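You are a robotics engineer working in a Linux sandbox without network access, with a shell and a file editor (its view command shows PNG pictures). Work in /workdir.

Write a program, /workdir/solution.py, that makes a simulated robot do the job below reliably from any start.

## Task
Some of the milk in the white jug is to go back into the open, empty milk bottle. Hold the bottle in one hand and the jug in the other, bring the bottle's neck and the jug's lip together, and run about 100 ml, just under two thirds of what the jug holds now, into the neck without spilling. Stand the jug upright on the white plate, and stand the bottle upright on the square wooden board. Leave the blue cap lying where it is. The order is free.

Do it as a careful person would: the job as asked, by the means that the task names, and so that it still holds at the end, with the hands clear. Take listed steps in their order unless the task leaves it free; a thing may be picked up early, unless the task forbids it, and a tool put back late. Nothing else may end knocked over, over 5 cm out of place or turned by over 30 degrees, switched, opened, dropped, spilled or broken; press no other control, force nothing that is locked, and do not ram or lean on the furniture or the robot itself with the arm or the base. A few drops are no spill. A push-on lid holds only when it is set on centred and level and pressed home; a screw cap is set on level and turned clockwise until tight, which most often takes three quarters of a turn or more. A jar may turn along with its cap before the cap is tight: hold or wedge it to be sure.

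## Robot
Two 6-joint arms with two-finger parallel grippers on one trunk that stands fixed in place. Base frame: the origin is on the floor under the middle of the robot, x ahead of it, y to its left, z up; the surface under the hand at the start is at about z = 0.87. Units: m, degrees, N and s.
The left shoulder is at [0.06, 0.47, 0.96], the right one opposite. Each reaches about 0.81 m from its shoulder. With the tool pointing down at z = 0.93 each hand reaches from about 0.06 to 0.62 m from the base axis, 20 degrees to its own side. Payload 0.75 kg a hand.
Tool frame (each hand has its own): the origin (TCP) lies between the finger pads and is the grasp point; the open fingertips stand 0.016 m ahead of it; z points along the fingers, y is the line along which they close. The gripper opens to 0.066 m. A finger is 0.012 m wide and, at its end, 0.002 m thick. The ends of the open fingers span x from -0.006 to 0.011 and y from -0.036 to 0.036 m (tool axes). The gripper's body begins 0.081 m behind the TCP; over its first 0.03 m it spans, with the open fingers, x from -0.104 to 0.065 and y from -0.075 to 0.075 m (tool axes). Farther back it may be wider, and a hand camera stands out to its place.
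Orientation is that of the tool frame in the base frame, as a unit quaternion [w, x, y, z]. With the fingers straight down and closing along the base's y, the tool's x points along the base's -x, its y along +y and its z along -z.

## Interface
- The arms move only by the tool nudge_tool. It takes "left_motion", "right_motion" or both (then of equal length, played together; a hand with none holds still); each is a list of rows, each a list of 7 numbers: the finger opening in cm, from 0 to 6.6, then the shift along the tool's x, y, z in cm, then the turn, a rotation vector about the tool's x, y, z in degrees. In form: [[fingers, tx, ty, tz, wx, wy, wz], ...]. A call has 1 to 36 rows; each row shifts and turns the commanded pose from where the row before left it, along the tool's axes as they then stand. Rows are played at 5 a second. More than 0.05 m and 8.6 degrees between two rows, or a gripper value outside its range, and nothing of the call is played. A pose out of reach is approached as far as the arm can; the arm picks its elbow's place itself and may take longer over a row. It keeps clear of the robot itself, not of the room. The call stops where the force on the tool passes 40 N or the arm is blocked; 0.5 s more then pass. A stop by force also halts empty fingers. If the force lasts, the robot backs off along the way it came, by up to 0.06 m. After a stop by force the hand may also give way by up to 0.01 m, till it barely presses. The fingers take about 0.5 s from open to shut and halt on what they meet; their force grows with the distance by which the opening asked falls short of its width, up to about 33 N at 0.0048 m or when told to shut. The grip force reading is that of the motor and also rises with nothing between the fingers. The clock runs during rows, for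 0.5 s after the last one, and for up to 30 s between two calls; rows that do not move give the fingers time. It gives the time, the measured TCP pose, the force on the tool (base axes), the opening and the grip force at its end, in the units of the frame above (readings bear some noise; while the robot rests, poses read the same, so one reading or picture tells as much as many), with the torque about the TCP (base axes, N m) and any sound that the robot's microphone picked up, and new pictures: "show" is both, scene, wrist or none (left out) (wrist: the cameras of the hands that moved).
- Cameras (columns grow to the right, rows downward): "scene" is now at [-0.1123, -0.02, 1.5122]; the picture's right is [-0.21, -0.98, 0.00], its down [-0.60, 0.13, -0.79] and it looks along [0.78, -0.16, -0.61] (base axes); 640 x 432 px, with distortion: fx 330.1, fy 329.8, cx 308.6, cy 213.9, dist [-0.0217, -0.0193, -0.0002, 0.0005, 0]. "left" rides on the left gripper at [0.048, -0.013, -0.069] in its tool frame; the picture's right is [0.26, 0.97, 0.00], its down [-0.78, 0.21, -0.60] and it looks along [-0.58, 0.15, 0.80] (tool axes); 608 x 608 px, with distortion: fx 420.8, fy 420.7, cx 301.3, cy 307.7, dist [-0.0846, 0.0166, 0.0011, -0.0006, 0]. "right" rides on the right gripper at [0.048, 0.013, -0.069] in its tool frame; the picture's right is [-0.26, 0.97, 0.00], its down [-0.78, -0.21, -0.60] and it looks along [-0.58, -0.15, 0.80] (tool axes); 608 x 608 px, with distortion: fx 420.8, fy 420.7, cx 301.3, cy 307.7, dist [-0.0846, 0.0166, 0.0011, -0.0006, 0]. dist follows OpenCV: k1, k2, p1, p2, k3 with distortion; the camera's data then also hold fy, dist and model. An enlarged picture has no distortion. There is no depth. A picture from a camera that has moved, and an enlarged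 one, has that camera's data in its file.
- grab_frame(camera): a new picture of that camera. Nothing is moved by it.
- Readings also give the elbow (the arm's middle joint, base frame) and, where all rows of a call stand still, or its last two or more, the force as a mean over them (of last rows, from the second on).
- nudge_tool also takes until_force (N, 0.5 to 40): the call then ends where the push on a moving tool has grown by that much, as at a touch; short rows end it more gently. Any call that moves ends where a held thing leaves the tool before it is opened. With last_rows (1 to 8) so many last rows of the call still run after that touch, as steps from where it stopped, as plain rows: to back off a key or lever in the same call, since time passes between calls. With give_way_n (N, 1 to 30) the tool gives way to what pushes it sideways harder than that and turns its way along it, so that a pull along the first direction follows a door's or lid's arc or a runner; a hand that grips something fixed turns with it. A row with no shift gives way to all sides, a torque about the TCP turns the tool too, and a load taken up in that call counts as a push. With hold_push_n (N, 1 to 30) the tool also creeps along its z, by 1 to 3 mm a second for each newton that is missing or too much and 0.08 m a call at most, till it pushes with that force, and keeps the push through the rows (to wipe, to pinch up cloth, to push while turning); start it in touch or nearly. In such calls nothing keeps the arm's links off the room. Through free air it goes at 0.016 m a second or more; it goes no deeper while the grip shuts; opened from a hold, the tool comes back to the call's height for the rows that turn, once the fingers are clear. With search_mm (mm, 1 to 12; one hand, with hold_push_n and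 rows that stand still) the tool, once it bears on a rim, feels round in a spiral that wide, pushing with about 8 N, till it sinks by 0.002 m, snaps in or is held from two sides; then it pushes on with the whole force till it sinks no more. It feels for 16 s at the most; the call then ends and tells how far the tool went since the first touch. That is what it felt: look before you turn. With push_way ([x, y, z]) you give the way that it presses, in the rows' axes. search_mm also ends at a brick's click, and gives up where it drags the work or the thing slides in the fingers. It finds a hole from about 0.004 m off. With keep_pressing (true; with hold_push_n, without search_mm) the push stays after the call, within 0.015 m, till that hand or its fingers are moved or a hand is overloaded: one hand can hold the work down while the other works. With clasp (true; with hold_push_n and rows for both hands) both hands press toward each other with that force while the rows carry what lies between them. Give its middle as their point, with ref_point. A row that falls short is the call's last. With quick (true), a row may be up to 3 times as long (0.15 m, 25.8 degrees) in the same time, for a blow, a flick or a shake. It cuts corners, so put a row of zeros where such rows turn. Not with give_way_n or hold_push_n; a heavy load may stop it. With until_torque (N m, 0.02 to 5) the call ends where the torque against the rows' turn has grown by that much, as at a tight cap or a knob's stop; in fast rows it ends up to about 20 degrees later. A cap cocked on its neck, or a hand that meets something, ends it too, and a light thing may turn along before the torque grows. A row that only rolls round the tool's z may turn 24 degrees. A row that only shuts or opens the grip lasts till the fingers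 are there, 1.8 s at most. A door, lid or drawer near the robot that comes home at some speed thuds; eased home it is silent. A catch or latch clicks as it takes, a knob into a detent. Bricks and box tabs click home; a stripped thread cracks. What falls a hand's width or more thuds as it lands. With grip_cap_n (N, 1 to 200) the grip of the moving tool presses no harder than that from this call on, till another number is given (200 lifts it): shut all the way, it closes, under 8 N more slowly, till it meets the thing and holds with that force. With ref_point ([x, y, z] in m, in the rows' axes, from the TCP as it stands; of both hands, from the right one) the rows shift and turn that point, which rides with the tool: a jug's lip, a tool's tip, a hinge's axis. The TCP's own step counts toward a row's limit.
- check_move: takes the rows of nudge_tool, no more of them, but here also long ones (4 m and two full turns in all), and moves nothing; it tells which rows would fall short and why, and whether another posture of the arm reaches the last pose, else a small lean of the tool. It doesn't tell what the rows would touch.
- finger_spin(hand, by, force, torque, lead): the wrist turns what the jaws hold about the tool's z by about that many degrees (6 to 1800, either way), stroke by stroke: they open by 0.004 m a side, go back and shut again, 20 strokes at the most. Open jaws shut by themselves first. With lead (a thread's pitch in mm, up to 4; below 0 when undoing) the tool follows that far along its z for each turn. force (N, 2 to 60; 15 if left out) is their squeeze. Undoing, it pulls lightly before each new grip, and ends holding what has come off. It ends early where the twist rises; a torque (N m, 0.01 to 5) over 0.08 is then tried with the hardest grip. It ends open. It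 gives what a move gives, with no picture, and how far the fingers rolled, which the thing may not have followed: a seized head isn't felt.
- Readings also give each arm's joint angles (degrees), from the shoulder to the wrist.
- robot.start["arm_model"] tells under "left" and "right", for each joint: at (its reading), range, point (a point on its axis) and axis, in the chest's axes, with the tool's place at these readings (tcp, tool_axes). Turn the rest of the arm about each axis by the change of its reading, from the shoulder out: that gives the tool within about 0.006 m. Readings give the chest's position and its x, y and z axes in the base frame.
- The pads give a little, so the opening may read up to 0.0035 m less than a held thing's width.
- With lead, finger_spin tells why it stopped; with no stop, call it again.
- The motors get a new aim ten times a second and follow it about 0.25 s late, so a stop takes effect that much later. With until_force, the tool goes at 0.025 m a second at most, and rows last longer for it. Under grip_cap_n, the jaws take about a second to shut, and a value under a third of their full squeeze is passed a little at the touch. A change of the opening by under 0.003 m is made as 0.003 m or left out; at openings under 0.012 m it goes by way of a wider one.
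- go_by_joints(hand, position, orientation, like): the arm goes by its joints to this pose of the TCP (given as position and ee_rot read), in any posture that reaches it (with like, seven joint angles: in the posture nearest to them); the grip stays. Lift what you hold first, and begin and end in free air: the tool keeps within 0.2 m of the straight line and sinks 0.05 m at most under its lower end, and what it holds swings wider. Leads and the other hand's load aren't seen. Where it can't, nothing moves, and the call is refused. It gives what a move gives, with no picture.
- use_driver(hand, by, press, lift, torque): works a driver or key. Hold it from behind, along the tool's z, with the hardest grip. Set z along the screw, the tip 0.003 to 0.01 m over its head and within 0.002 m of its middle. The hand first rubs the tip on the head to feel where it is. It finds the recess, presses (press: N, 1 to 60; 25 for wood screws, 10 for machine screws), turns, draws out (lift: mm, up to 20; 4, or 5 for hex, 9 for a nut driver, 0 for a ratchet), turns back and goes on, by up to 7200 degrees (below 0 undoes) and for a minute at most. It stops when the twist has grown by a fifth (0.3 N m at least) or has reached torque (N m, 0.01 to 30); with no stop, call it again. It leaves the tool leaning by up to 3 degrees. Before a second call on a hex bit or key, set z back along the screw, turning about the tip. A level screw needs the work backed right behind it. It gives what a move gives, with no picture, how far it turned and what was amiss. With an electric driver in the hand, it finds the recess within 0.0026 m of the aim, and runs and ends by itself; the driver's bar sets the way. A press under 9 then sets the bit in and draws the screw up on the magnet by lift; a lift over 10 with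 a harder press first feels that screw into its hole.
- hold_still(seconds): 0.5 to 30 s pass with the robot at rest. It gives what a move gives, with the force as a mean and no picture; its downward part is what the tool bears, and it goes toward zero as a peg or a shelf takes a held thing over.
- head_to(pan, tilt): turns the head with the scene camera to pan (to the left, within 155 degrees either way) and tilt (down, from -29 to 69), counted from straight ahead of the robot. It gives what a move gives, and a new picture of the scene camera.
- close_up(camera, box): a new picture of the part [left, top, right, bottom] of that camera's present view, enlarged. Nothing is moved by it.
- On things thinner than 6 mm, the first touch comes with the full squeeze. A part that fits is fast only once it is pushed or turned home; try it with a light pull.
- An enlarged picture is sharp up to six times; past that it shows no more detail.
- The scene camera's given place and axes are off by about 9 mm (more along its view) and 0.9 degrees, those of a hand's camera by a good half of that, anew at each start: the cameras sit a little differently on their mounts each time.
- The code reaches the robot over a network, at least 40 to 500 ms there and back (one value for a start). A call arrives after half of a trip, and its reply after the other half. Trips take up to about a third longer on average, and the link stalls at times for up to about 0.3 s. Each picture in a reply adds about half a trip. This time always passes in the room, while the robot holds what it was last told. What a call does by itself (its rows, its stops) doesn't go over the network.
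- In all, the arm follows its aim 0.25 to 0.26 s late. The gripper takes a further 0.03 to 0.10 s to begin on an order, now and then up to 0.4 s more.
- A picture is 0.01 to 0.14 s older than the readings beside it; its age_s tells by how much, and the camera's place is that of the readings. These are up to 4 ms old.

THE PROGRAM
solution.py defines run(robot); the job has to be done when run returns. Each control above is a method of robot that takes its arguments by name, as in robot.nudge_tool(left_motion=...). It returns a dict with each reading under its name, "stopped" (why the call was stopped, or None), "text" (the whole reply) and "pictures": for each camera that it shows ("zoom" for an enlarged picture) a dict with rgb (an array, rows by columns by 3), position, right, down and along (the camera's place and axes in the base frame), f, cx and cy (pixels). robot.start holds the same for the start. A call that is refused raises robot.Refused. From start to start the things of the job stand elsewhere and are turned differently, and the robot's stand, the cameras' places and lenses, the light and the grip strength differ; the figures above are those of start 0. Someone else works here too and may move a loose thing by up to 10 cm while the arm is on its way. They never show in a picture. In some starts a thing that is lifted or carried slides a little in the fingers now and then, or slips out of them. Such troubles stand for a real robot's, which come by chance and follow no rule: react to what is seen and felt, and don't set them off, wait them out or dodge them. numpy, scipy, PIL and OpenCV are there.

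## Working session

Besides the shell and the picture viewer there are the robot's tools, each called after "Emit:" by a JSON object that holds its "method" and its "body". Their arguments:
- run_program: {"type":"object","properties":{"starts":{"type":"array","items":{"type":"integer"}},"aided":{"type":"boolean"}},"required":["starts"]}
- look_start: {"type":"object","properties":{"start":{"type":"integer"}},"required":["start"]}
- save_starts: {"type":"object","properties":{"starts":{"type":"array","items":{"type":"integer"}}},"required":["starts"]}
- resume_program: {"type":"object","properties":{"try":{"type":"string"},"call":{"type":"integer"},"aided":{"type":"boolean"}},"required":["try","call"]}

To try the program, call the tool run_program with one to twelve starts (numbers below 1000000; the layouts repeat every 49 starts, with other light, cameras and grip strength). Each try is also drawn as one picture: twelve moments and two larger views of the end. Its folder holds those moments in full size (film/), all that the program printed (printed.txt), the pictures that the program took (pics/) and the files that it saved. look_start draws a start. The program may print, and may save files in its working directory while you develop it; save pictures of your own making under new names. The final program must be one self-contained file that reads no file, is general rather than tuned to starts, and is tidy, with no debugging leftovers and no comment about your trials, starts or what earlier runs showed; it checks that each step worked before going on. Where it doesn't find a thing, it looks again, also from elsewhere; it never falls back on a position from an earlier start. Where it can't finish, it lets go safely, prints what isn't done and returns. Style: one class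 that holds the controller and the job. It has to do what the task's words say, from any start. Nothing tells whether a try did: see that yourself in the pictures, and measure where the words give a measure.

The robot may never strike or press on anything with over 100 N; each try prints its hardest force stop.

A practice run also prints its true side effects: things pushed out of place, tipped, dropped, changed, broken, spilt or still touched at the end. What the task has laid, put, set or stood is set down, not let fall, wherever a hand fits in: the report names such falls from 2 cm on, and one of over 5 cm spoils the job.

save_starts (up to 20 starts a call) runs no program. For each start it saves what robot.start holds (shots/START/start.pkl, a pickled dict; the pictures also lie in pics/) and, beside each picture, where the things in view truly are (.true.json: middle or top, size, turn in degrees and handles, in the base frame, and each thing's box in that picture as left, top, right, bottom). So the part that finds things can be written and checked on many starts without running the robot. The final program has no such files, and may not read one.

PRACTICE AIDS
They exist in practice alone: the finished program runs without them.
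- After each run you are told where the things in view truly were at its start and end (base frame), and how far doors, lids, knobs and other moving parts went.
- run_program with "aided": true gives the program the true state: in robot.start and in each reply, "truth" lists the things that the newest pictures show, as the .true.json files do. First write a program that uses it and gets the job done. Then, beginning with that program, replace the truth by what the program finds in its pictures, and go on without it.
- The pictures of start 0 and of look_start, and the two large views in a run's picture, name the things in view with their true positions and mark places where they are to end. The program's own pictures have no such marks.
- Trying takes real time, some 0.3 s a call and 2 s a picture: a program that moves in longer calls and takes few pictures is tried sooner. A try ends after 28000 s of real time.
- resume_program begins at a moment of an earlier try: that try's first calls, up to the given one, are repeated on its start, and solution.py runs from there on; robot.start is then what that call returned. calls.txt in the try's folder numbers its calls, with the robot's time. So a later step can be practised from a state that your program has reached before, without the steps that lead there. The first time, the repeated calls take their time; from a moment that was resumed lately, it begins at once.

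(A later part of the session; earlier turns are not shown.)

```bash
cd /workdir && sed -n 860,1270p job.py
```

```text
        return np.array(self.state[hand + "_joint angles"])[JOINTS]

    def pose(self, hand):
        return self.forward(hand, self.exact_joints(hand))[:2]

    def forward(self, hand, q, as_read=False):
        """The tool's place and axes at these joint angles, and the Jacobian there."""
        arm, R, t, axes, points = self.arm[hand], np.eye(3), np.zeros(3), [], []
        error = np.zeros(9) if as_read else arm["error"]
        for axis, point, angle in zip(arm["axis"], arm["point"], np.radians(q + error[:6] - arm["at"])):
            axes.append(R @ axis)
            points.append(R @ point + t)
            Q = matrix(axis * angle)
            R, t = R @ Q, t + R @ (point - Q @ point)
        p, axes = R @ arm["tcp"] + t, np.array(axes)
        return p + error[6:], R @ arm["axes"], np.vstack([np.cross(axes, p - np.array(points)).T, axes.T])

    def inverse(self, hand, p, R, q):
        """Joint angles near q for this pose, and how far (m) they fall short of it."""
        low, high = self.arm[hand]["range"].T + [[4], [-4]]
        low[2] = 13                                         # the elbow stays bent
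        weight = np.array([1, 1, 1, 0.2, 0.2, 0.2])
        q = np.array(q, float)
        for _ in range(40):
            at, axes, J = self.forward(hand, q)
            error, J = weight * np.r_[p - at, rotvec(R @ axes.T)], weight[:, None] * J
            if np.linalg.norm(error) < 1e-4:
                break
            for _ in range(2):
                step = np.degrees(np.linalg.solve(J.T @ J + 1e-4 * np.eye(6), J.T @ error))
                J = J * np.where(step > 0, q < high, q > low)
            q = np.clip(q + step * min(1, 20 / np.abs(step).max()), low, high)
        return q, np.linalg.norm(error)

    def posture(self, hand, p, R, near):
        q, short = self.inverse(hand, p, R, near)
        if short > 0.004:
            raise RuntimeError("the %s hand cannot reach %s" % (hand, np.round(p, 2)))
        return q

    def reaches(self, hand, poses, q, about=(0, 0, 0)):
        for p, R in poses:
            path = self.straight(hand, q, p, R, 0.06, 15, about)
            if path is None:
                return False
            q = path[-1]
        return True

    def azimuth(self, hand, p):
        return yaw_of(p - self.arm[hand]["point"][0])

    def range(self, hand, p):
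        return np.linalg.norm((p - self.arm[hand]["point"][0])[..., :2], axis=-1)

    # -------------------------------------------------------------------- motion

    def call(self, control, **arguments):
        reply = getattr(self.robot, control)(**arguments)
        if "left_position" in reply:
            self.state = reply
        return reply

    def play(self, hand, aims, **options):
        """Command these joint angles one after the other; tells why the arm stopped, if it did."""
        arm, rows = self.arm[hand], []
        p, R, _ = self.forward(hand, arm["aim"], as_read=True)
        for aim in aims:
            p1, R1, _ = self.forward(hand, aim, as_read=True)
            step = np.r_[100 * R.T @ (p1 - p), np.degrees(rotvec(R.T @ R1))]
            parts = int(max(np.linalg.norm(step[:3]) / 4.8, np.linalg.norm(step[3:]) / 8.4)) + 1
            for k in range(parts):
                shift = matrix(np.radians(step[3:]) * k / parts).T @ step[:3]
                rows.append([self.opening[hand], *map(float, np.r_[shift, step[3:]] / parts)])
            p, R = p1, R1
        arm["aim"] = aims[-1]
        for first in range(0, len(rows), 36):
            reply = self.call("nudge_tool", **{hand + "_motion": rows[first:first + 36]}, **options)
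            if reply["stopped"]:
                arm.update(aim=self.joints(hand), way=np.zeros(6))
                return reply["stopped"]
        return None

    def follow(self, hand, path):
        """Drive through joint angles, leading each joint by what its friction and its load take away."""
        arm, start = self.arm[hand], self.exact_joints(hand)
        anchor, way, aims = start, np.zeros(6), []
        for q in path:
            moves = np.abs(q - anchor) > 0.07
            way, anchor = np.where(moves, np.sign(q - anchor), way), np.where(moves, q, anchor)
            aims.append(q + arm["sag"] + arm["band"] * way)
        stopped = self.play(hand, aims)
        if not stopped:
            error = np.clip(path[-1] - self.exact_joints(hand), -1, 1) * np.abs(way) * [0.7, 1, 0.7, 0.5, 0.5, 0.5]
            share = 0.5 * ((way * arm["way"] < 0) & (np.abs(path[-1] - start).max() < 6))
            arm["band"] = np.clip(arm["band"] + share * error * way, 0.3 * DEAD_BAND, 2 * DEAD_BAND)
            arm["sag"] = np.clip(arm["sag"] + (1 - share) * error, -3, 3)
            arm["way"] = np.where(way != 0, way, arm["way"])
        return stopped

    def exact_joints(self, hand):
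        """The joint readings, refined by the finer reading of the tool's place."""
        q = self.joints(hand)
        p, _, J = self.forward(hand, q, as_read=True)
        J = J[:3]
        return q + np.degrees(J.T @ np.linalg.solve(J @ J.T + 1e-3 * np.eye(3), self.state[hand + "_position"] - p))

    def straight(self, hand, q, p, R, step=0.03, angle=7, about=(0, 0, 0)):
        """Joint angles that take the tool's point `about` along a line to the pose; None if out of reach."""
        p0, R0, _ = self.forward(hand, q)
        spin, a, b = rotvec(R0.T @ R), p0 + R0 @ about, p + R @ about
        count = int(max(np.linalg.norm(p - p0) / step, np.degrees(np.linalg.norm(spin)) / angle)) + 1
        path = []
        for t in np.arange(1, count + 1) / count:
            Q = R0 @ matrix(spin * t)
            q, short = self.inverse(hand, a + (b - a) * t - Q @ about, Q, q)
            if short > 0.004:
                return None
            path.append(q)
        return path

    def go(self, hand, p, R, within=None, **pace):
        """Move in a straight line, and correct what is left over `within`."""
        for _ in range(4):
            path = self.straight(hand, self.exact_joints(hand), p, R, **pace)
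            if path is None:
                raise RuntimeError("the %s hand cannot reach %s" % (hand, np.round(p, 2)))
            stopped = self.follow(hand, path)
            if stopped:
                raise RuntimeError("the %s hand was stopped: %s" % (hand, stopped))
            if within is None or np.linalg.norm(self.pose(hand)[0] - p) < within:
                return

    def swing(self, hand, goal):
        """Move by the joints, through free air."""
        q = self.exact_joints(hand)
        count = int(np.abs((goal - q) * [2.5, 2.5, 2, 1, 1, 1]).max() / 7) + 1
        stopped = self.follow(hand, list(np.linspace(q, goal, count + 1)[1:]))
        if stopped:
            raise RuntimeError("the %s hand was stopped: %s" % (hand, stopped))

    def grip(self, hand, opening, rows=4, **options):
        """Set the fingers (cm) with the joints' springs relaxed, so that the arm does not creep."""
        self.opening[hand] = opening
        return self.play(hand, [self.exact_joints(hand) + self.arm[hand]["sag"]] * rows, **options)

    # ------------------------------------------------------------------- cameras

    @staticmethod
    def view(picture):
        axes = np.column_stack([picture["right"], picture["down"], picture["along"]])
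        u, _, vt = np.linalg.svd(axes)
        return dict(picture, eye=np.array(picture["position"], float), axes=u @ vt,
                    log=np.log(picture["rgb"].astype(np.float32) + 6))

    def hand_view(self, hand, picture):
        """A hand camera's picture with its calibrated place, and with the fingers masked."""
        (p, R), (eye, axes) = self.pose(hand), self.mount[hand]
        view = dict(self.view(picture), eye=p + R @ eye, axes=R @ axes)
        view["hidden"] = np.zeros(view["log"].shape[:2], np.uint8)
        half = self.state[hand + "_width"] / 2
        for side in (-1, 1):
            corners = np.array([(0.009, half + 0.003, 0.016), (0.009, half, 0.016), (-0.002, half, 0.016),
                                (0.015, half + 0.015, -0.015), (-0.012, half + 0.003, -0.015)]) * [1, side, 1]
            uv = self.project(view, p + corners @ R.T)
            uv[3:] += 9 * (uv[3:] - uv[[0, 2]])
            cv2.fillConvexPoly(view["hidden"], cv2.convexHull(np.clip(uv, -9000, 9000).astype(np.int32)), 1)
        view["hidden"] = cv2.dilate(view["hidden"], np.ones((9, 9), np.uint8))
        return view

    def look(self, hand):
        return self.hand_view(hand, self.call("grab_frame", camera=hand)["pictures"][hand])

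    def zoom(self, camera, view, point, half):
        """An enlarged picture that reaches `half` metres to either side of a point."""
        rows, columns = view["log"].shape[:2]
        size = np.array([columns, rows])
        reach = np.minimum(half * view["f"] / np.linalg.norm(point - view["eye"]) * size / columns, size / 2)
        middle = np.clip(self.project(view, point), reach, size - reach)
        box = [int(round(x)) for x in (*(middle - reach), *(middle + reach))]
        picture = self.call("close_up", camera=camera, box=box)["pictures"]["zoom"]
        return dict(self.view(picture), eye=view["eye"], axes=view["axes"])

    @staticmethod
    def project(view, points):
        d = (np.asarray(points) - view["eye"]) @ view["axes"]
        x, y = (d[..., k] / np.maximum(d[..., 2], 1e-3) for k in (0, 1))
        if view.get("dist") is not None:
            k1, k2, p1, p2 = view["dist"][:4]
            r2 = np.minimum(x * x + y * y, 1.8)
            s = 1 + k1 * r2 + k2 * r2 ** 2
            x, y = x * s + 2 * p1 * x * y + p2 * (r2 + 2 * x * x), y * s + p1 * (r2 + 2 * y * y) + 2 * p2 * x * y
        return np.stack([view["cx"] + view["f"] * x, view["cy"] + view.get("fy", view["f"]) * y], -1)

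    @staticmethod
    def sample(image, pixels):
        flat = pixels.astype(np.float32).reshape(-1, 2)
        block = np.resize(flat, (len(flat) // 1024 + 1, 1024, 2))
        values = cv2.remap(image, block, None, cv2.INTER_LINEAR, borderMode=cv2.BORDER_REPLICATE)
        return values.reshape(-1, *image.shape[2:])[:len(flat)].reshape(pixels.shape[:-1] + image.shape[2:])

    def calibrate_camera(self, hand, picture):
        """Where the camera truly sits on the hand, from where it sees the open fingertips."""
        (p, R), view = self.pose(hand), self.view(picture)
        view.update(eye=R.T @ (view["eye"] - p), axes=R.T @ view["axes"])
        half, edges = self.state[hand + "_width"] / 2, []
        for side in (-1, 1):
            for a, b, count in (((0.0129, half + 0.0105, -0.005), (0.0089, half + 0.0031, 0.0135), 14),
                                ((0.0072, half, 0.015), (0.0004, half, 0.015), 10),
                                ((-0.0015, half + 0.0001, 0.0135), (-0.0117, half + 0.0029, -0.015), 14)):
                ends = np.array([a, b]) * [1, side, 1]
                edges.append(line(*ends[::side], count))
        P, T = joined(edges)
        outward = 0.0015 * unit(np.cross(P - view["eye"], T))
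        bright = cv2.GaussianBlur(view["log"].max(2), (0, 0), 2)
        bright = np.minimum(bright, np.percentile(bright, 70) - 0.4)
        rng, best, spread = np.random.default_rng(0), np.zeros(3), np.eye(3) * 0.005 ** 2
        for _ in range(8):
            shifts = np.vstack([best, rng.multivariate_normal(best, spread, 4000)])
            out, inside = (self.sample(bright, self.project(view, P + k * outward - shifts[:, None])) for k in (1, -1))
            merit = np.tanh((out - inside) / 0.4).mean(1) - 0.002 * ((shifts / 0.004) ** 2).sum(1)
            elite = shifts[np.argsort(-merit)[:40]]
            best, spread = elite[0], np.cov(elite.T) + 0.1 * spread
        view["eye"] = view["eye"] + best
        at, axes, _ = self.fit(view, lambda _: (P, T), np.zeros(3), np.eye(3), 0.004, 0.3, pivot=view["eye"], reach=15)
        return axes.T @ (view["eye"] - at), axes.T @ view["axes"]

    # ------------------------------------------------------------ outline fitting

    def edge_table(self, view, P, T, reach):
        """The edges within `reach` pixels of each point of an outline: where they lie and what they are worth."""
        uv = self.project(view, P)
        along = unit(self.project(view, P + 1e-4 * T) - uv)
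        across = np.c_[along[:, 1], -along[:, 0]]
        offsets = np.arange(-reach, reach + 1e-6, 0.5)
        grid = uv[:, None] + offsets[:, None] * across[:, None]
        shades = np.mean([self.sample(view["log"], grid + k * along[:, None]) for k in range(-3, 4)], 0)
        strength = 2 * np.linalg.norm(gaussian_filter1d(shades, 2, axis=1, order=1, mode="nearest"), axis=2)
        seen = self.in_sight(view, grid)
        before, middle, after = strength[:, :-2], strength[:, 1:-1], strength[:, 2:]
        places = offsets[1:-1] + 0.25 * (before - after) / np.minimum(before - 2 * middle + after, -1e-9)
        worth = ((middle >= before) & (middle > after) & seen[:, 1:-1]) * (middle / (middle + 0.03)) ** 2
        return uv, across, places, worth, seen[:, len(offsets) // 2]

    def align(self, view, model, reach, rng, x):
        """Move the parameters x, each of unit spread, till model(x, x_seen) lies on the picture's edges."""
        count = len(x)
        while True:
            x0, blur = x, max(1.0, reach / 20)
            P, T = model(x0, x0)
            uv, across, places, worth, seen = self.edge_table(view, P, T, reach)
            if seen.sum() < 20:
                return x, 0.0
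            J = 1e3 * np.column_stack([((self.project(view, model(x0 + 1e-3 * e, x0)[0]) - uv) * across).sum(1)
                                       for e in np.eye(count)])
            rows, step = np.arange(len(P)), np.zeros(count)
            if reach > 3:
                spread = np.linalg.inv(np.eye(count) + J[seen].T @ J[seen] / seen.sum() / (reach / 3) ** 2)
                for width in blur * np.geomspace(2, 1, 7):
                    merit = gaussian_filter1d(maximum_filter1d(worth, int(2 * width) | 1), width, mode="constant")
                    merit[:, [0, -1]] = 0
                    steps = step + rng.standard_normal((1200, count)) @ np.linalg.cholesky(spread).T
                    steps[0] = step
                    cells = np.clip(np.rint((steps @ J.T + reach) * 2 - 1), 0, worth.shape[1] - 1).astype(int)
                    total = merit[rows, cells].sum(1) - 0.3 * ((steps + x0) ** 2).sum(1)
                    elite = steps[np.argsort(-total)[:30]]
                    step, spread = elite[:6].mean(0), np.cov(elite.T) + 0.1 * spread
            for _ in range(6):
                weights = worth / (1 + ((places - (J @ step)[:, None]) / blur) ** 2) ** 2
                nearest = weights.argmax(1)
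                w = weights[rows, nearest]
                pull = J.T @ (w * np.where(w > 0, places[rows, nearest], 0)) / blur ** 2
                step = np.linalg.solve(J.T @ (J * w[:, None]) / blur ** 2 + np.eye(count), pull - x0)
            x = x0 + step
            if reach <= 3:
                return x, w[seen].mean()
            reach = 3 if reach < 9 else round(reach / 2.5)

    def fit(self, view, outline, p, R, shift, lean, spin=0.0, pivot=None, reach=40, tries=1, good=1.0):
        """The pose near (p, R) at which a thing's outline lies on the picture's edges, and how well (0 to 1).

        shift (m), lean (degrees, about the pivot) and spin (about its own axis) say how far off (p, R) may be.
        """
        pivot = p if pivot is None else pivot
        spread = np.r_[np.ones(3) * shift, np.radians([lean, lean, lean, spin])]
        shapes = {}

        def place(x):
            Q = matrix((x * spread)[3:6])
            return pivot + Q @ (p - pivot) + (x * spread)[:3], Q @ R @ matrix(UP * x[6] * spread[6])

        def model(x, x_seen):
            if x_seen.tobytes() not in shapes:
                at, axes = place(x_seen)
                shapes[x_seen.tobytes()] = outline(axes.T @ (view["eye"] - at))
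            (P, T), (at, axes) = shapes[x_seen.tobytes()], place(x)
            return at + P @ axes.T, T @ axes.T

        rng, best = np.random.default_rng(0), (-np.inf, None, 0.0)
        for attempt in range(tries):
            x, score = self.align(view, model, round(reach), rng, rng.standard_normal(7) * (0.7 if attempt else 0))
            best = max(best, (score - 0.002 * x @ x, x, score), key=lambda entry: entry[0])
            if best[0] > good:
                break
        return (*place(best[1]), best[2])

    def seek(self, view, thing, p, R, span, lean, good=0.55):
        """Like fit, but from the likeliest places within `span` metres of p; a far neck must be white too."""
        outline, ray = self.outline(thing), unit(p - view["eye"])
        right = unit(np.cross(view["axes"][:, 1], ray))
        steps = np.linspace(-span, span, 2 * int(span / 0.0025) + 1)
        shifts = np.stack(np.meshgrid(steps, steps, np.linspace(-0.6, 0.6, 5) * span), -1).reshape(-1, 3)
        places = p + shifts @ [right, np.cross(ray, right), ray]
        P, T = (part[::2] @ R.T for part in outline(R.T @ (view["eye"] - p)))
        merit = self.edge_merit(view, self.edge_tensor(view, p), places[:, None] + P, T)[0].mean(1)
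        merit *= 1 - 0.1 * (shifts ** 2).sum(1) / span ** 2
        best = p, R, 0.0
        for _ in range(6):
            start = places[merit.argmax()]
            merit[np.linalg.norm(np.cross(places - start, ray), axis=1) < 0.007] = 0
            at, axes, score = self.fit(view, outline, start, R, 0.002 + span / 12, lean, pivot=start + P.mean(0),
                                       reach=20 + 700 * span, tries=2, good=good)
            if thing == "bottle" and span > 0.03:
                score *= min(self.colour_share(view, thing, at[None])[0] / 0.85, 1)
            best = max(best, (at, axes, score), key=lambda entry: entry[2])
            if best[2] > good:
                break
        return best

    @staticmethod
    def body_outline(eye):
        """The edges of the jug's body as seen from `eye`; the origin is the middle of the rim."""
        toward, distance = np.arctan2(eye[1], eye[0]), np.hypot(eye[0], eye[1])
        angles, parts = np.linspace(0, 2 * np.pi, 72, endpoint=False), []
        outward = distance * np.cos(angles - toward) - JUG_RADIUS
        outer, inner = 1.5 * eye[2] + 1.2 * outward > 0, 1.5 * eye[2] - 1.2 * outward > 0
        clear = (outward > 0) | (eye[2] > 0.004)
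        parts.append(arc(JUG_RADIUS, -0.0012, angles[(outer | (outward > 0)) & clear]))
        parts.append(arc(JUG_RADIUS - 0.0015, 0, angles[(outer | inner) & clear]))
        parts.append(arc(JUG_RADIUS - 0.003, -0.0012, angles[inner & (eye[2] > 0.004)]))
        if distance > 1.1 * JUG_RADIUS:
            half = np.arccos(JUG_RADIUS / distance)
            parts.append(arc(0.0471, -0.129, toward + np.linspace(0.3 - half, half - 0.3, 30)))
            for side in (-half, half):
                out = heading(np.degrees(toward + side))
                parts.append(line(0.0499 * out - 0.007 * UP, 0.0484 * out - 0.117 * UP, 25))
        return joined(parts)

    @staticmethod
    def handle_outline(eye):
        """The edges of the jug's handle, which lies along x, as far as the body does not cover them."""
        corners, parts = np.insert(JUG_HANDLE, 1, 0, axis=1), []
        lengths = np.r_[0, np.cumsum(np.linalg.norm(np.diff(corners, axis=0), axis=1))]
        stations = np.linspace(0.008, lengths[-1] - 0.008, 24)
        behind, middle, ahead = (np.column_stack([np.interp(stations + d, lengths, c) for c in corners.T])
                                 for d in (-0.004, 0, 0.004))
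        along = unit(ahead - behind)
        for side in (-1, 1):
            edge = middle + side * BAR_RADIUS * unit(np.cross(along, eye - middle))
            sight = edge + np.linspace(0, 0.2, 40)[:, None, None] * unit(eye - edge)
            x, y, z = np.moveaxis(sight, -1, 0)
            covered = (np.hypot(x, y) < JUG_RADIUS + 0.002) & (np.abs(z + JUG_HEIGHT / 2) < JUG_HEIGHT / 2 + 0.002)
            seen = ~covered.any(0) & (np.abs((along * unit(eye - middle)).sum(1)) < 0.85)
            parts.append((edge[seen], along[seen]))
        return joined(parts)

    def jug_outline(self, eye):
        return joined([self.body_outline(eye), self.handle_outline(eye)])

    @staticmethod
    def plate_outline(eye):
        return arc(PLATE_RADIUS, 0, np.linspace(0, 2 * np.pi, 100, endpoint=False))

    @staticmethod
    def board_outline(eye):
        """The board's upper face, whose middle is the origin, and the lower edges that face the eye."""
        parts = []
        for yaw in range(0, 360, 90):
            middle, along = BOARD_SIDE / 2 * heading(yaw), 0.07 * heading(yaw + 90)
            for drop in (0, BOARD_HEIGHT)[:1 + int(heading(yaw) @ eye > 0.15)]:
                parts.append(line(middle - along - drop * UP, middle + along - drop * UP, 18))
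        return joined(parts)

    @staticmethod
    def neck_outline(eye):
        """The bottle's mouth, which is the origin, and the sides of the neck below it."""
        toward, half = yaw_of(eye), np.degrees(np.arccos(min(NECK_RADIUS / np.hypot(eye[0], eye[1]), 1)))
        sides = [NECK_RADIUS * heading(toward + side) for side in (-half, half)]
        return joined([arc(NECK_RADIUS, 0, np.linspace(0, 2 * np.pi, 64, endpoint=False))]
                      + [line(s - 0.002 * UP, s - 0.012 * UP, 6) for s in sides])

    def tilted_outline(self, eye):
        """The jug's edges with the dry side of its floor, as far as that shows through the mouth."""
        P, T = arc(JUG_FLOOR, -JUG_DEPTH, np.radians(np.linspace(-60, 60, 40)))
        in_mouth = P + (eye - P) * JUG_DEPTH / max(eye[2] + JUG_DEPTH, 1e-6)
        seen = (np.hypot(in_mouth[:, 0], in_mouth[:, 1]) < JUG_BORE - 0.002) & (eye[2] > 0)
        return joined([self.body_outline(eye), (P[seen], T[seen])])


def run(robot):
    MilkPourer(robot).run()
```

```bash
cd /workdir && sed -n 1,175p runs/041_start146/trace.txt | cut -c1-190
```

```text
  0   0.0 find jug
  2   1.7   fit0 spot body 0.58 [ 0.4492 -0.2568  1.0026] d [-2.8  3.2  2.6] tilt 0.4 yaw 155 T [0.466, -0.251, 0.935] 11.0 0
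  2   1.7   colour jug [0.9855]
  2   1.7   fit1 with_handle jug 0.58 [ 0.4492 -0.2568  1.0026] d [ 0.  0. -0.] tilt 0.4 yaw -24 T [0.466, -0.251, 0.935] 11.0 0
  2   1.7 find bottle
  4   1.7   fit2 spot neck 0.61 [0.5845 0.0864 1.11  ] d [ 0.5 -1.6  0. ] tilt 0.3 yaw -173 T [0.588, 0.085, 0.991] -109.0 0
  4   1.7   colour bottle [0.9211]
  4   1.7 find plate
  6   1.7   fit3 spot plate 0.81 [ 0.7166 -0.1817  0.8906] d [-3.4 -1.7  0.6] tilt 0.3 yaw 168 T [0.718, -0.184, 0.88] 95.0 0
  6   1.7   colour plate [1.]
  6   1.7 find board
  8   1.7   fit4 spot board 0.42 [0.4621 0.3061 0.8881] d [2.1 2.1 0.1] tilt 0.2 yaw 11 T [0.463, 0.305, 0.879] 101.0 0
  8   1.7   colour board [0.902]
  8   1.7 pour
  8   1.7 take_jug
  8   1.7 find jug
 10   1.7   fit5 spot body 0.59 [ 0.4485 -0.2527  1.0005] d [-0.6  0.3  0.5] tilt 0.0 yaw 156 T [0.466, -0.251, 0.935] 11.0 0
 10   1.7   colour jug [0.9849]
 10   1.7   fit6 with_handle jug 0.59 [ 0.4485 -0.2527  1.0005] d [-0.  0.  0.] tilt 0.0 yaw -24 T [0.466, -0.251, 0.935] 11.0 0
 11   9.2     mv r 13 [ 0.4293 -0.3714  1.0513] [ -5  -7 110  46  68 -86] w 0.066 F [0.9, 0.6, 6.1]
 12  10.1     mv r 1 [ 0.4291 -0.3705  1.0263] [ -5  -6 114  48  64 -91] w 0.066 F [1.3, -0.8, 6.1]
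 12  10.1 find jug
 14  10.1   fit7 spot body 0.59 [ 0.4485 -0.2527  1.0004] d [ 0. -0. -0.] tilt 0.0 yaw 156 T [0.466, -0.251, 0.935] 11.0 0
 14  10.1   colour jug [0.9761]
 14  10.1   fit8 with_handle jug 0.59 [ 0.4485 -0.2527  1.0004] d [-0.  0.  0.] tilt 0.0 yaw -24 T [0.466, -0.251, 0.935] 11.0 0
 15  10.1   fit9 seek body 0.59 [ 0.4515 -0.2559  1.0046] d [-3.  -2.   0.5] tilt 1.1 yaw -24 T [0.466, -0.251, 0.935] 11.0 0
 15  10.1   fit10 with_handle jug 0.59 [ 0.4514 -0.256   1.0046] d [-0. -0.  0.] tilt 1.1 yaw 10 T [0.466, -0.251, 0.935] 11.0 0
 15  10.1   learn jug miss [-3.  3. -4.] 1.1 ->  [ 0.  0. -0.] [ 0.2  0.1  0.1 -0.3 -0.1 -1.4] [ 0.  2. -1.]
 15  10.1 withdraw right
 16  13.3     mv r 5 [ 0.4119 -0.4024  1.0635] [-12 -10 111  46  74 -90] w 0.066 F [1.5, 1.9, -7.9]
 17  15.2     mv r 5 [ 0.411  -0.4136  1.2083] [-14  -8  81  45  96 -72] w 0.066 F [-9.2, 4.0, -9.9]
 18  18.2     mv r 11 [ 0.2981 -0.4672  1.1602] [  0 -20  91   0 109   0] w 0.066 F [8.8, -0.2, 5.9]
 18  18.2 turn_jug
 19  21.3     mv r 12 [ 0.4392 -0.2846  1.0829] [ 26  13  68   0 100  -2] w 0.066 F [-14.1, -7.5, -7.1]
 19  21.3 find jug
 21  21.3   fit11 spot body 0.59 [ 0.4485 -0.2527  1.0004] d [ 0. -0. -0.] tilt 0.0 yaw 156 T [0.466, -0.251, 0.935] 11.0 0
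 21  21.3   colour jug [0.9916]
 21  21.3   fit12 with_handle jug 0.59 [ 0.4485 -0.2527  1.0004] d [-0.  0.  0.] tilt 0.0 yaw 6 T [0.466, -0.251, 0.935] 11.0 0
 22  21.3   fit13 seek body 0.54 [ 0.4467 -0.252   1.0009] d [0.3 1.4 1.5] tilt 0.5 yaw 13 T [0.466, -0.251, 0.935] 11.0 0
 22  21.3   fit14 seek body 0.55 [ 0.4467 -0.252   1.0009] d [-2.4 -1.5 33. ] tilt 0.4 yaw 12 T [0.466, -0.251, 0.935] 11.0 0
 22  21.3   fit15 seek body 0.55 [ 0.4467 -0.252   1.0009] d [ 2.9 -5.6  0.5] tilt 0.5 yaw 12 T [0.466, -0.251, 0.935] 11.0 0
 22  21.3   fit16 seek body 0.54 [ 0.4467 -0.252   1.0009] d [ -0.    1.  -15.4] tilt 0.5 yaw 13 T [0.466, -0.251, 0.935] 11.0 0
 22  21.3   fit17 seek body 0.54 [ 0.4467 -0.2519  1.0009] d [-11.    0.9  13.6] tilt 0.5 yaw 13 T [0.466, -0.251, 0.935] 11.0 0
 22  21.3   fit18 seek body 0.54 [ 0.4467 -0.2519  1.0009] d [-5.3  5.1 17. ] tilt 0.5 yaw 13 T [0.466, -0.251, 0.935] 11.0 0
 22  21.3   fit19 with_handle jug 0.54 [ 0.4467 -0.252   1.0009] d [0. 0. 0.] tilt 0.5 yaw 12 T [0.466, -0.251, 0.935] 11.0 0
 22  21.3   learn jug miss [ 2. -1. -0.] 0.5 ->  [ 1. -0. -1.] [ 0.3  0.1  0.  -0.5 -0.1 -1.2] [ 0.  2. -1.]
 23  25.0     mv r 3 [ 0.4725 -0.2947  1.0349] [23 18 71  0 92 -5] w 0.04 F [1.0, 1.3, 6.6]
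 24  25.0   fit20 sight body 0.58 [ 0.4483 -0.2519  1.0018] d [0.4 0.5 0.6] tilt 0.3 yaw 11 T [0.466, -0.251, 0.935] 11.0 0
 24  25.0   learn jug miss [ 0. -1. -1.] 0.3 ->  [ 0. -1. -1.] [ 0.3  0.1 -0.  -0.6 -0.2 -1.1] [-0.  2. -2.]
 25  26.9     mv r 4 [ 0.4728 -0.2943  0.9892] [23 18 79  0 83 -5] w 0.04 F [2.5, 0.6, 5.5]
 26  28.6     mv r 5 [ 0.4725 -0.2938  0.9889] [23 18 79  0 83 -5] w 0.0039 F [5.0, 2.8, 1.1]
 27  29.9     mv r 3 [ 0.4718 -0.2945  1.0088] [23 18 75  0 87 -5] w 0.0039 F [-0.6, -0.6, -10.2]
 28  30.8     mv r 1 [ 0.4724 -0.2944  1.0113] [23 18 75  0 88 -5] w 0.0039 F [3.3, 1.8, -10.8]
 29  32.9     mv r 7 [ 0.44   -0.3001  1.0146] [24 11 84  0 84 35] w 0.0039 F [17.4, 6.8, 1.4]
 30  34.4     mv r 4 [ 0.4412 -0.3008  0.9892] [24 12 88  0 80 36] w 0.0039 F [3.2, 0.4, 8.9]
 30  34.4 withdraw right
 31  35.9     mv r 4 [ 0.4415 -0.301   0.9879] [24 12 88  0 80 36] w 0.032 F [-3.7, -1.5, -6.0]
 32  37.6     mv r 5 [ 0.4405 -0.3018  1.0467] [24 10 79  0 90 36] w 0.032 F [1.0, 0.3, -8.1]
 33  40.5     mv r 11 [ 0.2996 -0.4684  1.1594] [  0 -20  91   0 109   0] w 0.066 F [10.6, 1.8, 7.1]
 33  40.5 find jug
 35  40.5   fit21 spot body 0.59 [ 0.4488 -0.2555  1.    ] d [ 0.4 -0.4 -1.4] tilt 0.0 yaw 156 T [0.464, -0.265, 0.935] -27.0 0
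 35  40.5   colour jug [0.9921]
 35  40.5   fit22 with_handle jug 0.57 [ 0.4488 -0.2555  1.    ] d [ 0. -0. -0.] tilt 0.0 yaw 16 T [0.464, -0.265, 0.935] -27.0 0
 35  40.5 turn_jug
 36  44.4     mv r 12 [ 0.4417 -0.2876  1.0804] [ 25  14  68   1 100  -3] w 0.066 F [-14.8, -6.0, -7.8]
 36  44.4 find jug
 38  44.4   fit23 spot body 0.59 [ 0.4488 -0.2555  1.    ] d [-3.  0. -0.] tilt 0.0 yaw 156 T [0.464, -0.265, 0.935] -27.0 0
 38  44.4   colour jug [0.9937]
 38  44.4   fit24 with_handle jug 0.58 [ 0.4488 -0.2555  1.    ] d [-0.  0.  0.] tilt 0.0 yaw 16 T [0.464, -0.265, 0.935] -27.0 0
 39  44.4   fit25 seek body 0.55 [ 0.4478 -0.2552  1.0006] d [-1.   0.3  0.6] tilt 0.2 yaw 17 T [0.464, -0.265, 0.935] -27.0 0
 39  44.4   fit26 seek body 0.55 [ 0.4478 -0.2552  1.0006] d [ 0.5 -1.8 17.2] tilt 0.2 yaw 16 T [0.464, -0.265, 0.935] -27.0 0
 39  44.4   fit27 seek body 0.55 [ 0.4478 -0.2552  1.0006] d [-1.9  0.1 33.4] tilt 0.2 yaw 17 T [0.464, -0.265, 0.935] -27.0 0
 39  44.4   fit28 seek body 0.55 [ 0.4478 -0.2552  1.0006] d [ 1.6 -6.7 -0.5] tilt 0.2 yaw 16 T [0.464, -0.265, 0.935] -27.0 0
 39  44.4   fit29 seek body 0.55 [ 0.4478 -0.2552  1.0006] d [-6.4  3.9 16.2] tilt 0.2 yaw 17 T [0.464, -0.265, 0.935] -27.0 0
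 39  44.4   fit30 seek body 0.55 [ 0.4478 -0.2552  1.0006] d [ -2.5   2.3 -16. ] tilt 0.2 yaw 17 T [0.464, -0.265, 0.935] -27.0 0
 39  44.4   fit31 with_handle jug 0.55 [ 0.4478 -0.2552  1.0006] d [ 0. -0.  0.] tilt 0.2 yaw 18 T [0.464, -0.265, 0.935] -27.0 0
 39  44.4   learn jug miss [ 1. -0. -1.] 0.2 ->  [ 1. -0. -1.] [ 0.3  0.1 -0.  -0.6 -0.2 -1.1] [-0.  2. -2.]
 40  48.1     mv r 3 [ 0.472  -0.2984  1.0302] [22 18 72  0 92 -5] w 0.0398 F [2.3, 0.2, 5.9]
 41  49.0     mv r 1 [ 0.4718 -0.2977  1.0366] [22 17 72  1 91 -5] w 0.0398 F [10.3, 3.1, 0.7]
 42  49.9     mv r 1 [ 0.4707 -0.2984  1.0328] [22 17 72  0 92 -5] w 0.0398 F [-9.7, -4.9, -4.8]
 43  49.9   fit32 sight body 0.57 [ 0.4484 -0.2544  1.0006] d [0.3 0.8 0.1] tilt 0.1 yaw 16 T [0.464, -0.265, 0.935] -27.0 0
 43  49.9   learn jug miss [ 0. -1. -1.] 0.1 ->  [ 0. -1. -0.] [ 0.2  0.1 -0.  -0.6 -0.2 -1.1] [ 0.  2. -2.]
 44  51.8     mv r 4 [ 0.4717 -0.2968  0.9889] [22 18 79  1 83 -5] w 0.0398 F [2.7, -0.2, 7.3]
 45  53.5     mv r 5 [ 0.4715 -0.2961  0.9886] [22 18 79  1 83 -5] w 0.0025 F [0.2, 0.3, 0.1]
 46  54.7     mv r 3 [ 0.4721 -0.2962  1.0098] [22 18 75  1 88 -5] w 0.0025 F [1.7, 0.8, -11.5]
 47  55.6     mv r 1 [ 0.4714 -0.2966  1.0146] [22 17 75  1 88 -5] w 0.0025 F [7.6, 2.8, -6.1]
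 48  57.9     mv r 8 [ 0.4339 -0.2999  1.0124] [24 10 86  0 85 42] w 0.0025 F [17.5, 7.6, 0.8]
 49  59.5     mv r 4 [ 0.4351 -0.3013  0.9883] [23 11 89  1 80 42] w 0.0025 F [5.0, 2.8, 13.4]
 49  59.5 withdraw right
 50  61.0     mv r 4 [ 0.4352 -0.3015  0.9876] [23 11 90  1 80 42] w 0.0324 F [11.2, 4.5, 3.3]
 51  62.6     mv r 5 [ 0.4342 -0.3021  1.0471] [23  9 81  1 90 42] w 0.0324 F [0.4, -0.3, -8.2]
 52  65.6     mv r 11 [ 0.2998 -0.4679  1.1583] [  0 -20  91   0 109   0] w 0.066 F [10.0, 1.7, 7.0]
 52  65.6 find jug
 54  65.6   fit33 spot body 0.59 [ 0.4454 -0.2563  1.0006] d [-3.1  1.3  0.1] tilt 0.0 yaw 155 T [0.452, -0.275, 0.935] -69.0 0
 54  65.6   colour jug [0.9964]
 54  65.6   fit34 with_handle jug 0.58 [ 0.4454 -0.2563  1.0006] d [-0.  0.  0.] tilt 0.0 yaw -69 T [0.452, -0.275, 0.935] -69.0 0
 54  65.6 turn_jug
 55  69.6     mv r 13 [ 0.4602 -0.2898  1.0805] [ 24  18  62   0 102 -39] w 0.066 F [-14.5, -7.1, -7.0]
 55  69.6 find jug
 57  69.6   fit35 spot body 0.59 [ 0.4455 -0.2564  1.0006] d [-2.9 -0.1 -0. ] tilt 0.0 yaw 155 T [0.452, -0.275, 0.935] -69.0 0
 57  69.6   colour jug [0.9999]
 57  69.6   fit36 with_handle jug 0.58 [ 0.4455 -0.2564  1.0006] d [-0.  0.  0.] tilt 0.0 yaw -68 T [0.452, -0.275, 0.935] -69.0 0
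 58  69.6   fit37 seek body 0.51 [ 0.4459 -0.2564  1.0006] d [-1.  -1.7 -1. ] tilt 0.3 yaw -71 T [0.452, -0.275, 0.935] -69.0 0
 58  69.6   fit38 seek body 0.51 [ 0.4459 -0.2563  1.0006] d [-3.9 -1.9 15.3] tilt 0.3 yaw -70 T [0.452, -0.275, 0.935] -69.0 0
 58  69.6   fit39 seek body 0.51 [ 0.4459 -0.2563  1.0006] d [-1.2 -3.  31.8] tilt 0.3 yaw -70 T [0.452, -0.275, 0.935] -69.0 0
 58  69.6   fit40 seek body 0.51 [ 0.4459 -0.2563  1.0006] d [ 6.  -1.   0.3] tilt 0.3 yaw -71 T [0.452, -0.275, 0.935] -69.0 0
 58  69.6   fit41 seek body 0.51 [ 0.4459 -0.2563  1.0006] d [-10.2  -5.8  12.7] tilt 0.3 yaw -70 T [0.452, -0.275, 0.935] -69.0 0
 58  69.6   fit42 seek body 0.51 [ 0.4459 -0.2564  1.0007] d [  1.9  -1.6 -17.3] tilt 0.3 yaw -71 T [0.452, -0.275, 0.935] -69.0 0
 58  69.6   fit43 with_handle jug 0.51 [ 0.4459 -0.2563  1.0006] d [-0.  0. -0.] tilt 0.4 yaw -69 T [0.452, -0.275, 0.935] -69.0 0
 58  69.6   learn jug miss [-0. -0. -0.] 0.4 ->  [-0. -0. -0.] [ 0.2  0.1  0.  -0.5 -0.2 -1.2] [ 0.  2. -2.]
 59  73.2     mv r 3 [ 0.4884 -0.2769  1.0295] [ 24  23  64   0  94 -39] w 0.04 F [2.2, 1.1, 5.9]
 60  74.1     mv r 1 [ 0.4883 -0.2771  1.0364] [ 24  22  63   0  94 -39] w 0.04 F [0.7, 1.9, -8.3]
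 61  74.1   fit44 sight body 0.55 [ 0.4456 -0.2558  0.9999] d [-0.2  0.5 -0.7] tilt 0.3 yaw -69 T [0.452, -0.275, 0.935] -69.0 0
 61  74.1   learn jug miss [-0. -1.  1.] 0.3 ->  [-0. -0.  1.] [ 0.2  0.   0.  -0.5 -0.2 -1.2] [ 0.  2. -2.]
 62  76.2     mv r 5 [ 0.4891 -0.276   0.9865] [ 24  23  72   1  86 -39] w 0.04 F [0.6, 2.5, 6.4]
 63  77.9     mv r 5 [ 0.4887 -0.2758  0.9866] [ 24  23  72   1  86 -39] w 0.0025 F [-9.7, -4.2, -1.2]
 64  79.2     mv r 3 [ 0.4892 -0.2763  1.01  ] [ 24  23  68   0  90 -39] w 0.0025 F [0.3, 0.2, -11.2]
 65  80.1     mv r 1 [ 0.4892 -0.2763  1.0104] [ 24  23  68   0  90 -39] w 0.0025 F [9.2, 4.0, -5.3]
 66  82.2     mv r 7 [ 0.4914 -0.2415  1.0103] [ 28  27  61   0  93 -76] w 0.0025 F [-19.2, -9.7, -9.5]
 67  83.7     mv r 4 [ 0.4906 -0.2426  0.9961] [ 28  25  66   0  87 -76] w 0.0025 F [18.5, 11.5, 8.2]
 67  83.7 withdraw right
 68  85.2     mv r 4 [ 0.4906 -0.2428  0.9961] [ 28  25  66   0  87 -77] w 0.0324 F [7.7, 4.3, 2.2]
 69  86.9     mv r 5 [ 0.4896 -0.2434  1.0542] [ 27  26  54   0  98 -77] w 0.0324 F [-18.4, -10.7, -9.7]
 70  91.0     mv r 17 [ 0.2984 -0.4679  1.1571] [  0 -20  92   0 108   0] w 0.0655 F [10.6, 0.9, 7.1]
 70  91.0 find jug
 72  91.0   fit45 spot body 0.60 [ 0.4472 -0.2579  1.0006] d [-1.4  1.   0.6] tilt 0.0 yaw 155 T [0.464, -0.266, 0.935] -23.0 0
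 72  91.0   colour jug [0.9937]
 72  91.0   fit46 with_handle jug 0.57 [ 0.4472 -0.2579  1.0006] d [-0.  0.  0.] tilt 0.0 yaw 16 T [0.464, -0.266, 0.935] -23.0 0
 72  91.0 turn_jug
 73  94.9     mv r 12 [ 0.4375 -0.2904  1.0864] [ 25  12  69   0 100  -2] w 0.0655 F [-12.9, -6.2, -6.5]
 73  94.9 find jug
 75  94.9   fit47 spot body 0.59 [ 0.4479 -0.2581  1.    ] d [-2.3 -0.2 -0.5] tilt 0.0 yaw 155 T [0.464, -0.266, 0.935] -23.0 0
 75  94.9   colour jug [0.9978]
 75  94.9   fit48 with_handle jug 0.56 [ 0.4479 -0.2581  1.0001] d [-0.  0.  0.] tilt 0.0 yaw 16 T [0.464, -0.266, 0.935] -23.0 0
 76  94.9   fit49 seek body 0.55 [ 0.4471 -0.2581  1.0011] d [-0.8  0.   1. ] tilt 0.1 yaw 16 T [0.464, -0.266, 0.935] -23.0 0
 76  94.9   fit50 seek body 0.55 [ 0.4471 -0.258   1.0011] d [ 0.4 -2.  17.6] tilt 0.1 yaw 16 T [0.464, -0.266, 0.935] -23.0 0
 76  94.9   fit51 with_handle jug 0.54 [ 0.4471 -0.2581  1.0011] d [-0. -0.  0.] tilt 0.1 yaw -24 T [0.464, -0.266, 0.935] -23.0 0
 76  94.9   learn jug miss [ 1. -0. -1.] 0.1 ->  [ 1. -0. -1.] [ 0.2  0.   0.  -0.5 -0.2 -1.2] [ 0.  2. -2.]
 77  98.2     mv r 4 [ 0.4708 -0.3001  1.0328] [22 17 72  0 92 -5] w 0.0396 F [2.1, 1.3, 6.2]
 78  98.2   fit52 sight body 0.57 [ 0.4473 -0.2576  1.0007] d [ 0.1  0.5 -0.3] tilt 0.3 yaw 16 T [0.464, -0.266, 0.935] -23.0 0
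 78  98.2   learn jug miss [ 1. -1. -1.] 0.3 ->  [ 1. -0. -1.] [ 0.2  0.   0.  -0.5 -0.2 -1.2] [ 0.  2. -2.]
 79 100.1     mv r 4 [ 0.4709 -0.2999  0.9892] [22 17 80  0 83 -5] w 0.0396 F [2.9, 1.5, 5.4]
 80 101.7     mv r 5 [ 0.4706 -0.2998  0.9876] [22 17 80  1 83 -5] w 0.0025 F [-10.7, -2.9, -1.3]
 81 103.0     mv r 3 [ 0.4718 -0.2999  1.0109] [22 17 76  0 88 -5] w 0.0025 F [-5.0, -2.4, -10.4]
 82 103.9     mv r 1 [ 0.4709 -0.3003  1.0097] [22 17 76  0 87 -5] w 0.0025 F [17.2, 6.7, 2.3]
 83 104.8     mv r 1 [ 0.467  -0.3013  1.0095] [22 16 77  1 87 -1] w 0.0025 F [17.7, 6.9, 1.3]
 84 106.3     mv r 4 [ 0.4668 -0.3016  0.9891] [22 16 81  1 82  0] w 0.0025 F [2.9, 0.6, 5.3]
 84 106.3 withdraw right
 85 107.8     mv r 4 [ 0.4665 -0.3023  0.9881] [22 16 82  1 82  0] w 0.0324 F [6.6, 2.5, 1.6]
 86 109.5     mv r 5 [ 0.4652 -0.3027  1.0457] [22 15 72  1 92  0] w 0.0324 F [0.4, 1.5, -7.4]
 87 112.8     mv r 13 [ 0.3    -0.4679  1.1598] [  0 -20  90   0 109   0] w 0.066 F [10.0, 0.5, 7.5]
 87 112.8   EXC take_jug the jug's handle will not come round
 87 112.8   EXC pour the jug's handle will not come round
 87 112.8 jug_aside
 87 112.8 put_back left
 87 112.8 withdraw left
 87 112.8 put_back right
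 87 112.8 withdraw right
 87 112.8 pour
 87 112.8 take_jug
 87 112.8 find jug
 89 112.8   fit53 spot body 0.60 [ 0.4485 -0.2605  1.0005] d [-1.8  0.1 -0.1] tilt 0.0 yaw 155 T [0.465, -0.27, 0.935] -27.0 0
 89 112.8   colour jug [0.983]
 89 112.8   fit54 with_handle jug 0.60 [ 0.4485 -0.2605  1.0005] d [ 0.  0. -0.] tilt 0.0 yaw -26 T [0.465, -0.27, 0.935] -27.0 0
 90 117.2     mv r 14 [ 0.4268 -0.3784  1.0517] [ -7  -8 111  47  68 -85] w 0.066 F [-0.2, 0.4, 6.7]
 91 118.0     mv r 1 [ 0.4253 -0.3775  1.0259] [ -7  -7 116  49  64 -90] w 0.066 F [1.5, -1.9, 6.4]
 91 118.0 find jug
 93 118.0   fit55 spot body 0.60 [ 0.4485 -0.2604  1.0005] d [-3.   0.1 -0. ] tilt 0.0 yaw 155 T [0.465, -0.27, 0.935] -27.0 0
 93 118.0   colour jug [0.991]
 93 118.0   fit56 with_handle jug 0.60 [ 0.4485 -0.2604  1.0005] d [-0.  0.  0.] tilt 0.0 yaw -26 T [0.465, -0.27, 0.935] -27.0 0
 94 118.0   fit57 seek body 0.57 [ 0.4492 -0.2615  0.9993] d [ -9.1 -12.9   2.8] tilt 0.3 yaw -26 T [0.465, -0.27, 0.935] -27.0 0
 94 118.0   fit58 with_handle jug 0.56 [ 0.4491 -0.2615  0.9993] d [-0. -0.  0.] tilt 0.3 yaw -28 T [0.465, -0.27, 0.935] -27.0 0
 94 118.0   learn jug miss [-1.  1.  1.] 0.3 ->  [-1.  1.  1.] [ 0.2  0.  -0.  -0.5 -0.1 -1.3] [ 0.  2. -2.]
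 95 121.2     mv r 4 [ 0.4816 -0.3476  0.9741] [  -7    9  121   85   60 -124] w 0.066 F [2.1, -0.3, 4.8]
 96 121.2   fit59 sight jug 0.52 [ 0.4471 -0.2616  0.9973] d [-2.  -0.4 -2.2] tilt 0.9 yaw -27 T [0.465, -0.27, 0.935] -27.0 0
```

```bash
cd /workdir && ls runs/041_start146/ runs/041_start146/pics | head -60; cat dev/stub.py; cat dev/handle4.py
```

```text
runs/041_start146/:
calls.txt
f000_002_body.jpg
f001_002_jug.jpg
f002_004_neck.jpg
f003_006_plate.jpg
f004_008_board.jpg
f005_010_body.jpg
f006_010_jug.jpg
f007_014_body.jpg
f008_014_jug.jpg
f009_015_body.jpg
f010_015_jug.jpg
f011_021_body.jpg
f012_021_jug.jpg
f013_022_body.jpg
f014_022_body.jpg
f015_022_body.jpg
f016_022_body.jpg
f017_022_body.jpg
f018_022_body.jpg
f019_022_jug.jpg
f020_024_body.jpg
f021_035_body.jpg
f022_035_jug.jpg
f023_038_body.jpg
f024_038_jug.jpg
f025_039_body.jpg
f026_039_body.jpg
f027_039_body.jpg
f028_039_body.jpg
f029_039_body.jpg
f030_039_body.jpg
f031_039_jug.jpg
f032_043_body.jpg
f033_054_body.jpg
f034_054_jug.jpg
f035_057_body.jpg
f036_057_jug.jpg
f037_058_body.jpg
f038_058_body.jpg
f039_058_body.jpg
f040_058_body.jpg
f041_058_body.jpg
f042_058_body.jpg
f043_058_jug.jpg
f044_061_body.jpg
f045_072_body.jpg
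f046_072_jug.jpg
f047_075_body.jpg
f048_075_jug.jpg
f049_076_body.jpg
f050_076_body.jpg
f051_076_jug.jpg
f052_078_body.jpg
f053_089_body.jpg
f054_089_jug.jpg
f055_093_body.jpg
f056_093_jug.jpg
f057_094_body.jpg
import sys; sys.path.insert(0,'/workdir/dev')
from run import go
def run(robot): go(robot)
import pickle,numpy as np,sys
from scipy.ndimage import maximum_filter1d
sys.path.insert(0,'/workdir'); from job import wrap
B=pickle.load(open('/workdir/dev/handles.pkl','rb')); yaws=np.arange(-180,180,2)
for off,pen in((.35,1),(.4,1),(.45,1),(.5,1),(.5,0.5)):
    bad=[];n=0;hid=[];marg=[]
    for b in B:
        m=np.array([(x-off).sum()-pen*(len(x)>0) for x in b['M']])
        if b['cam']=='zoom': H=m-np.abs(wrap(yaws-b['away']))/200; continue
        m=m+maximum_filter1d(H,9,mode='wrap'); n+=1; k=m.argmax(); e=wrap(yaws[k]-b['true']); near=np.abs(wrap(yaws-b['true']))<16
        marg.append(m[near].max()-m[~near].max())
        if abs(e)>8: bad.append('%s/%d:%d(%.1f,%d)'%(b['run'].replace('_start','_'),b['k'],e,m[k],len(b['M'][k])))
    print(n,off,pen,'bad',len(bad),bad[:9],np.sort(marg)[:12].round(1))
for cam in('zoom','right'):
    pk=[max((x.mean() for x,y in zip(b['M'],yaws) if abs(wrap(y-b['true']))<7 and len(x)>8),default=np.nan) for b in B if b['cam']==cam]
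    print(cam,np.sort(pk)[:14].round(2),np.nanmedian(pk))
```

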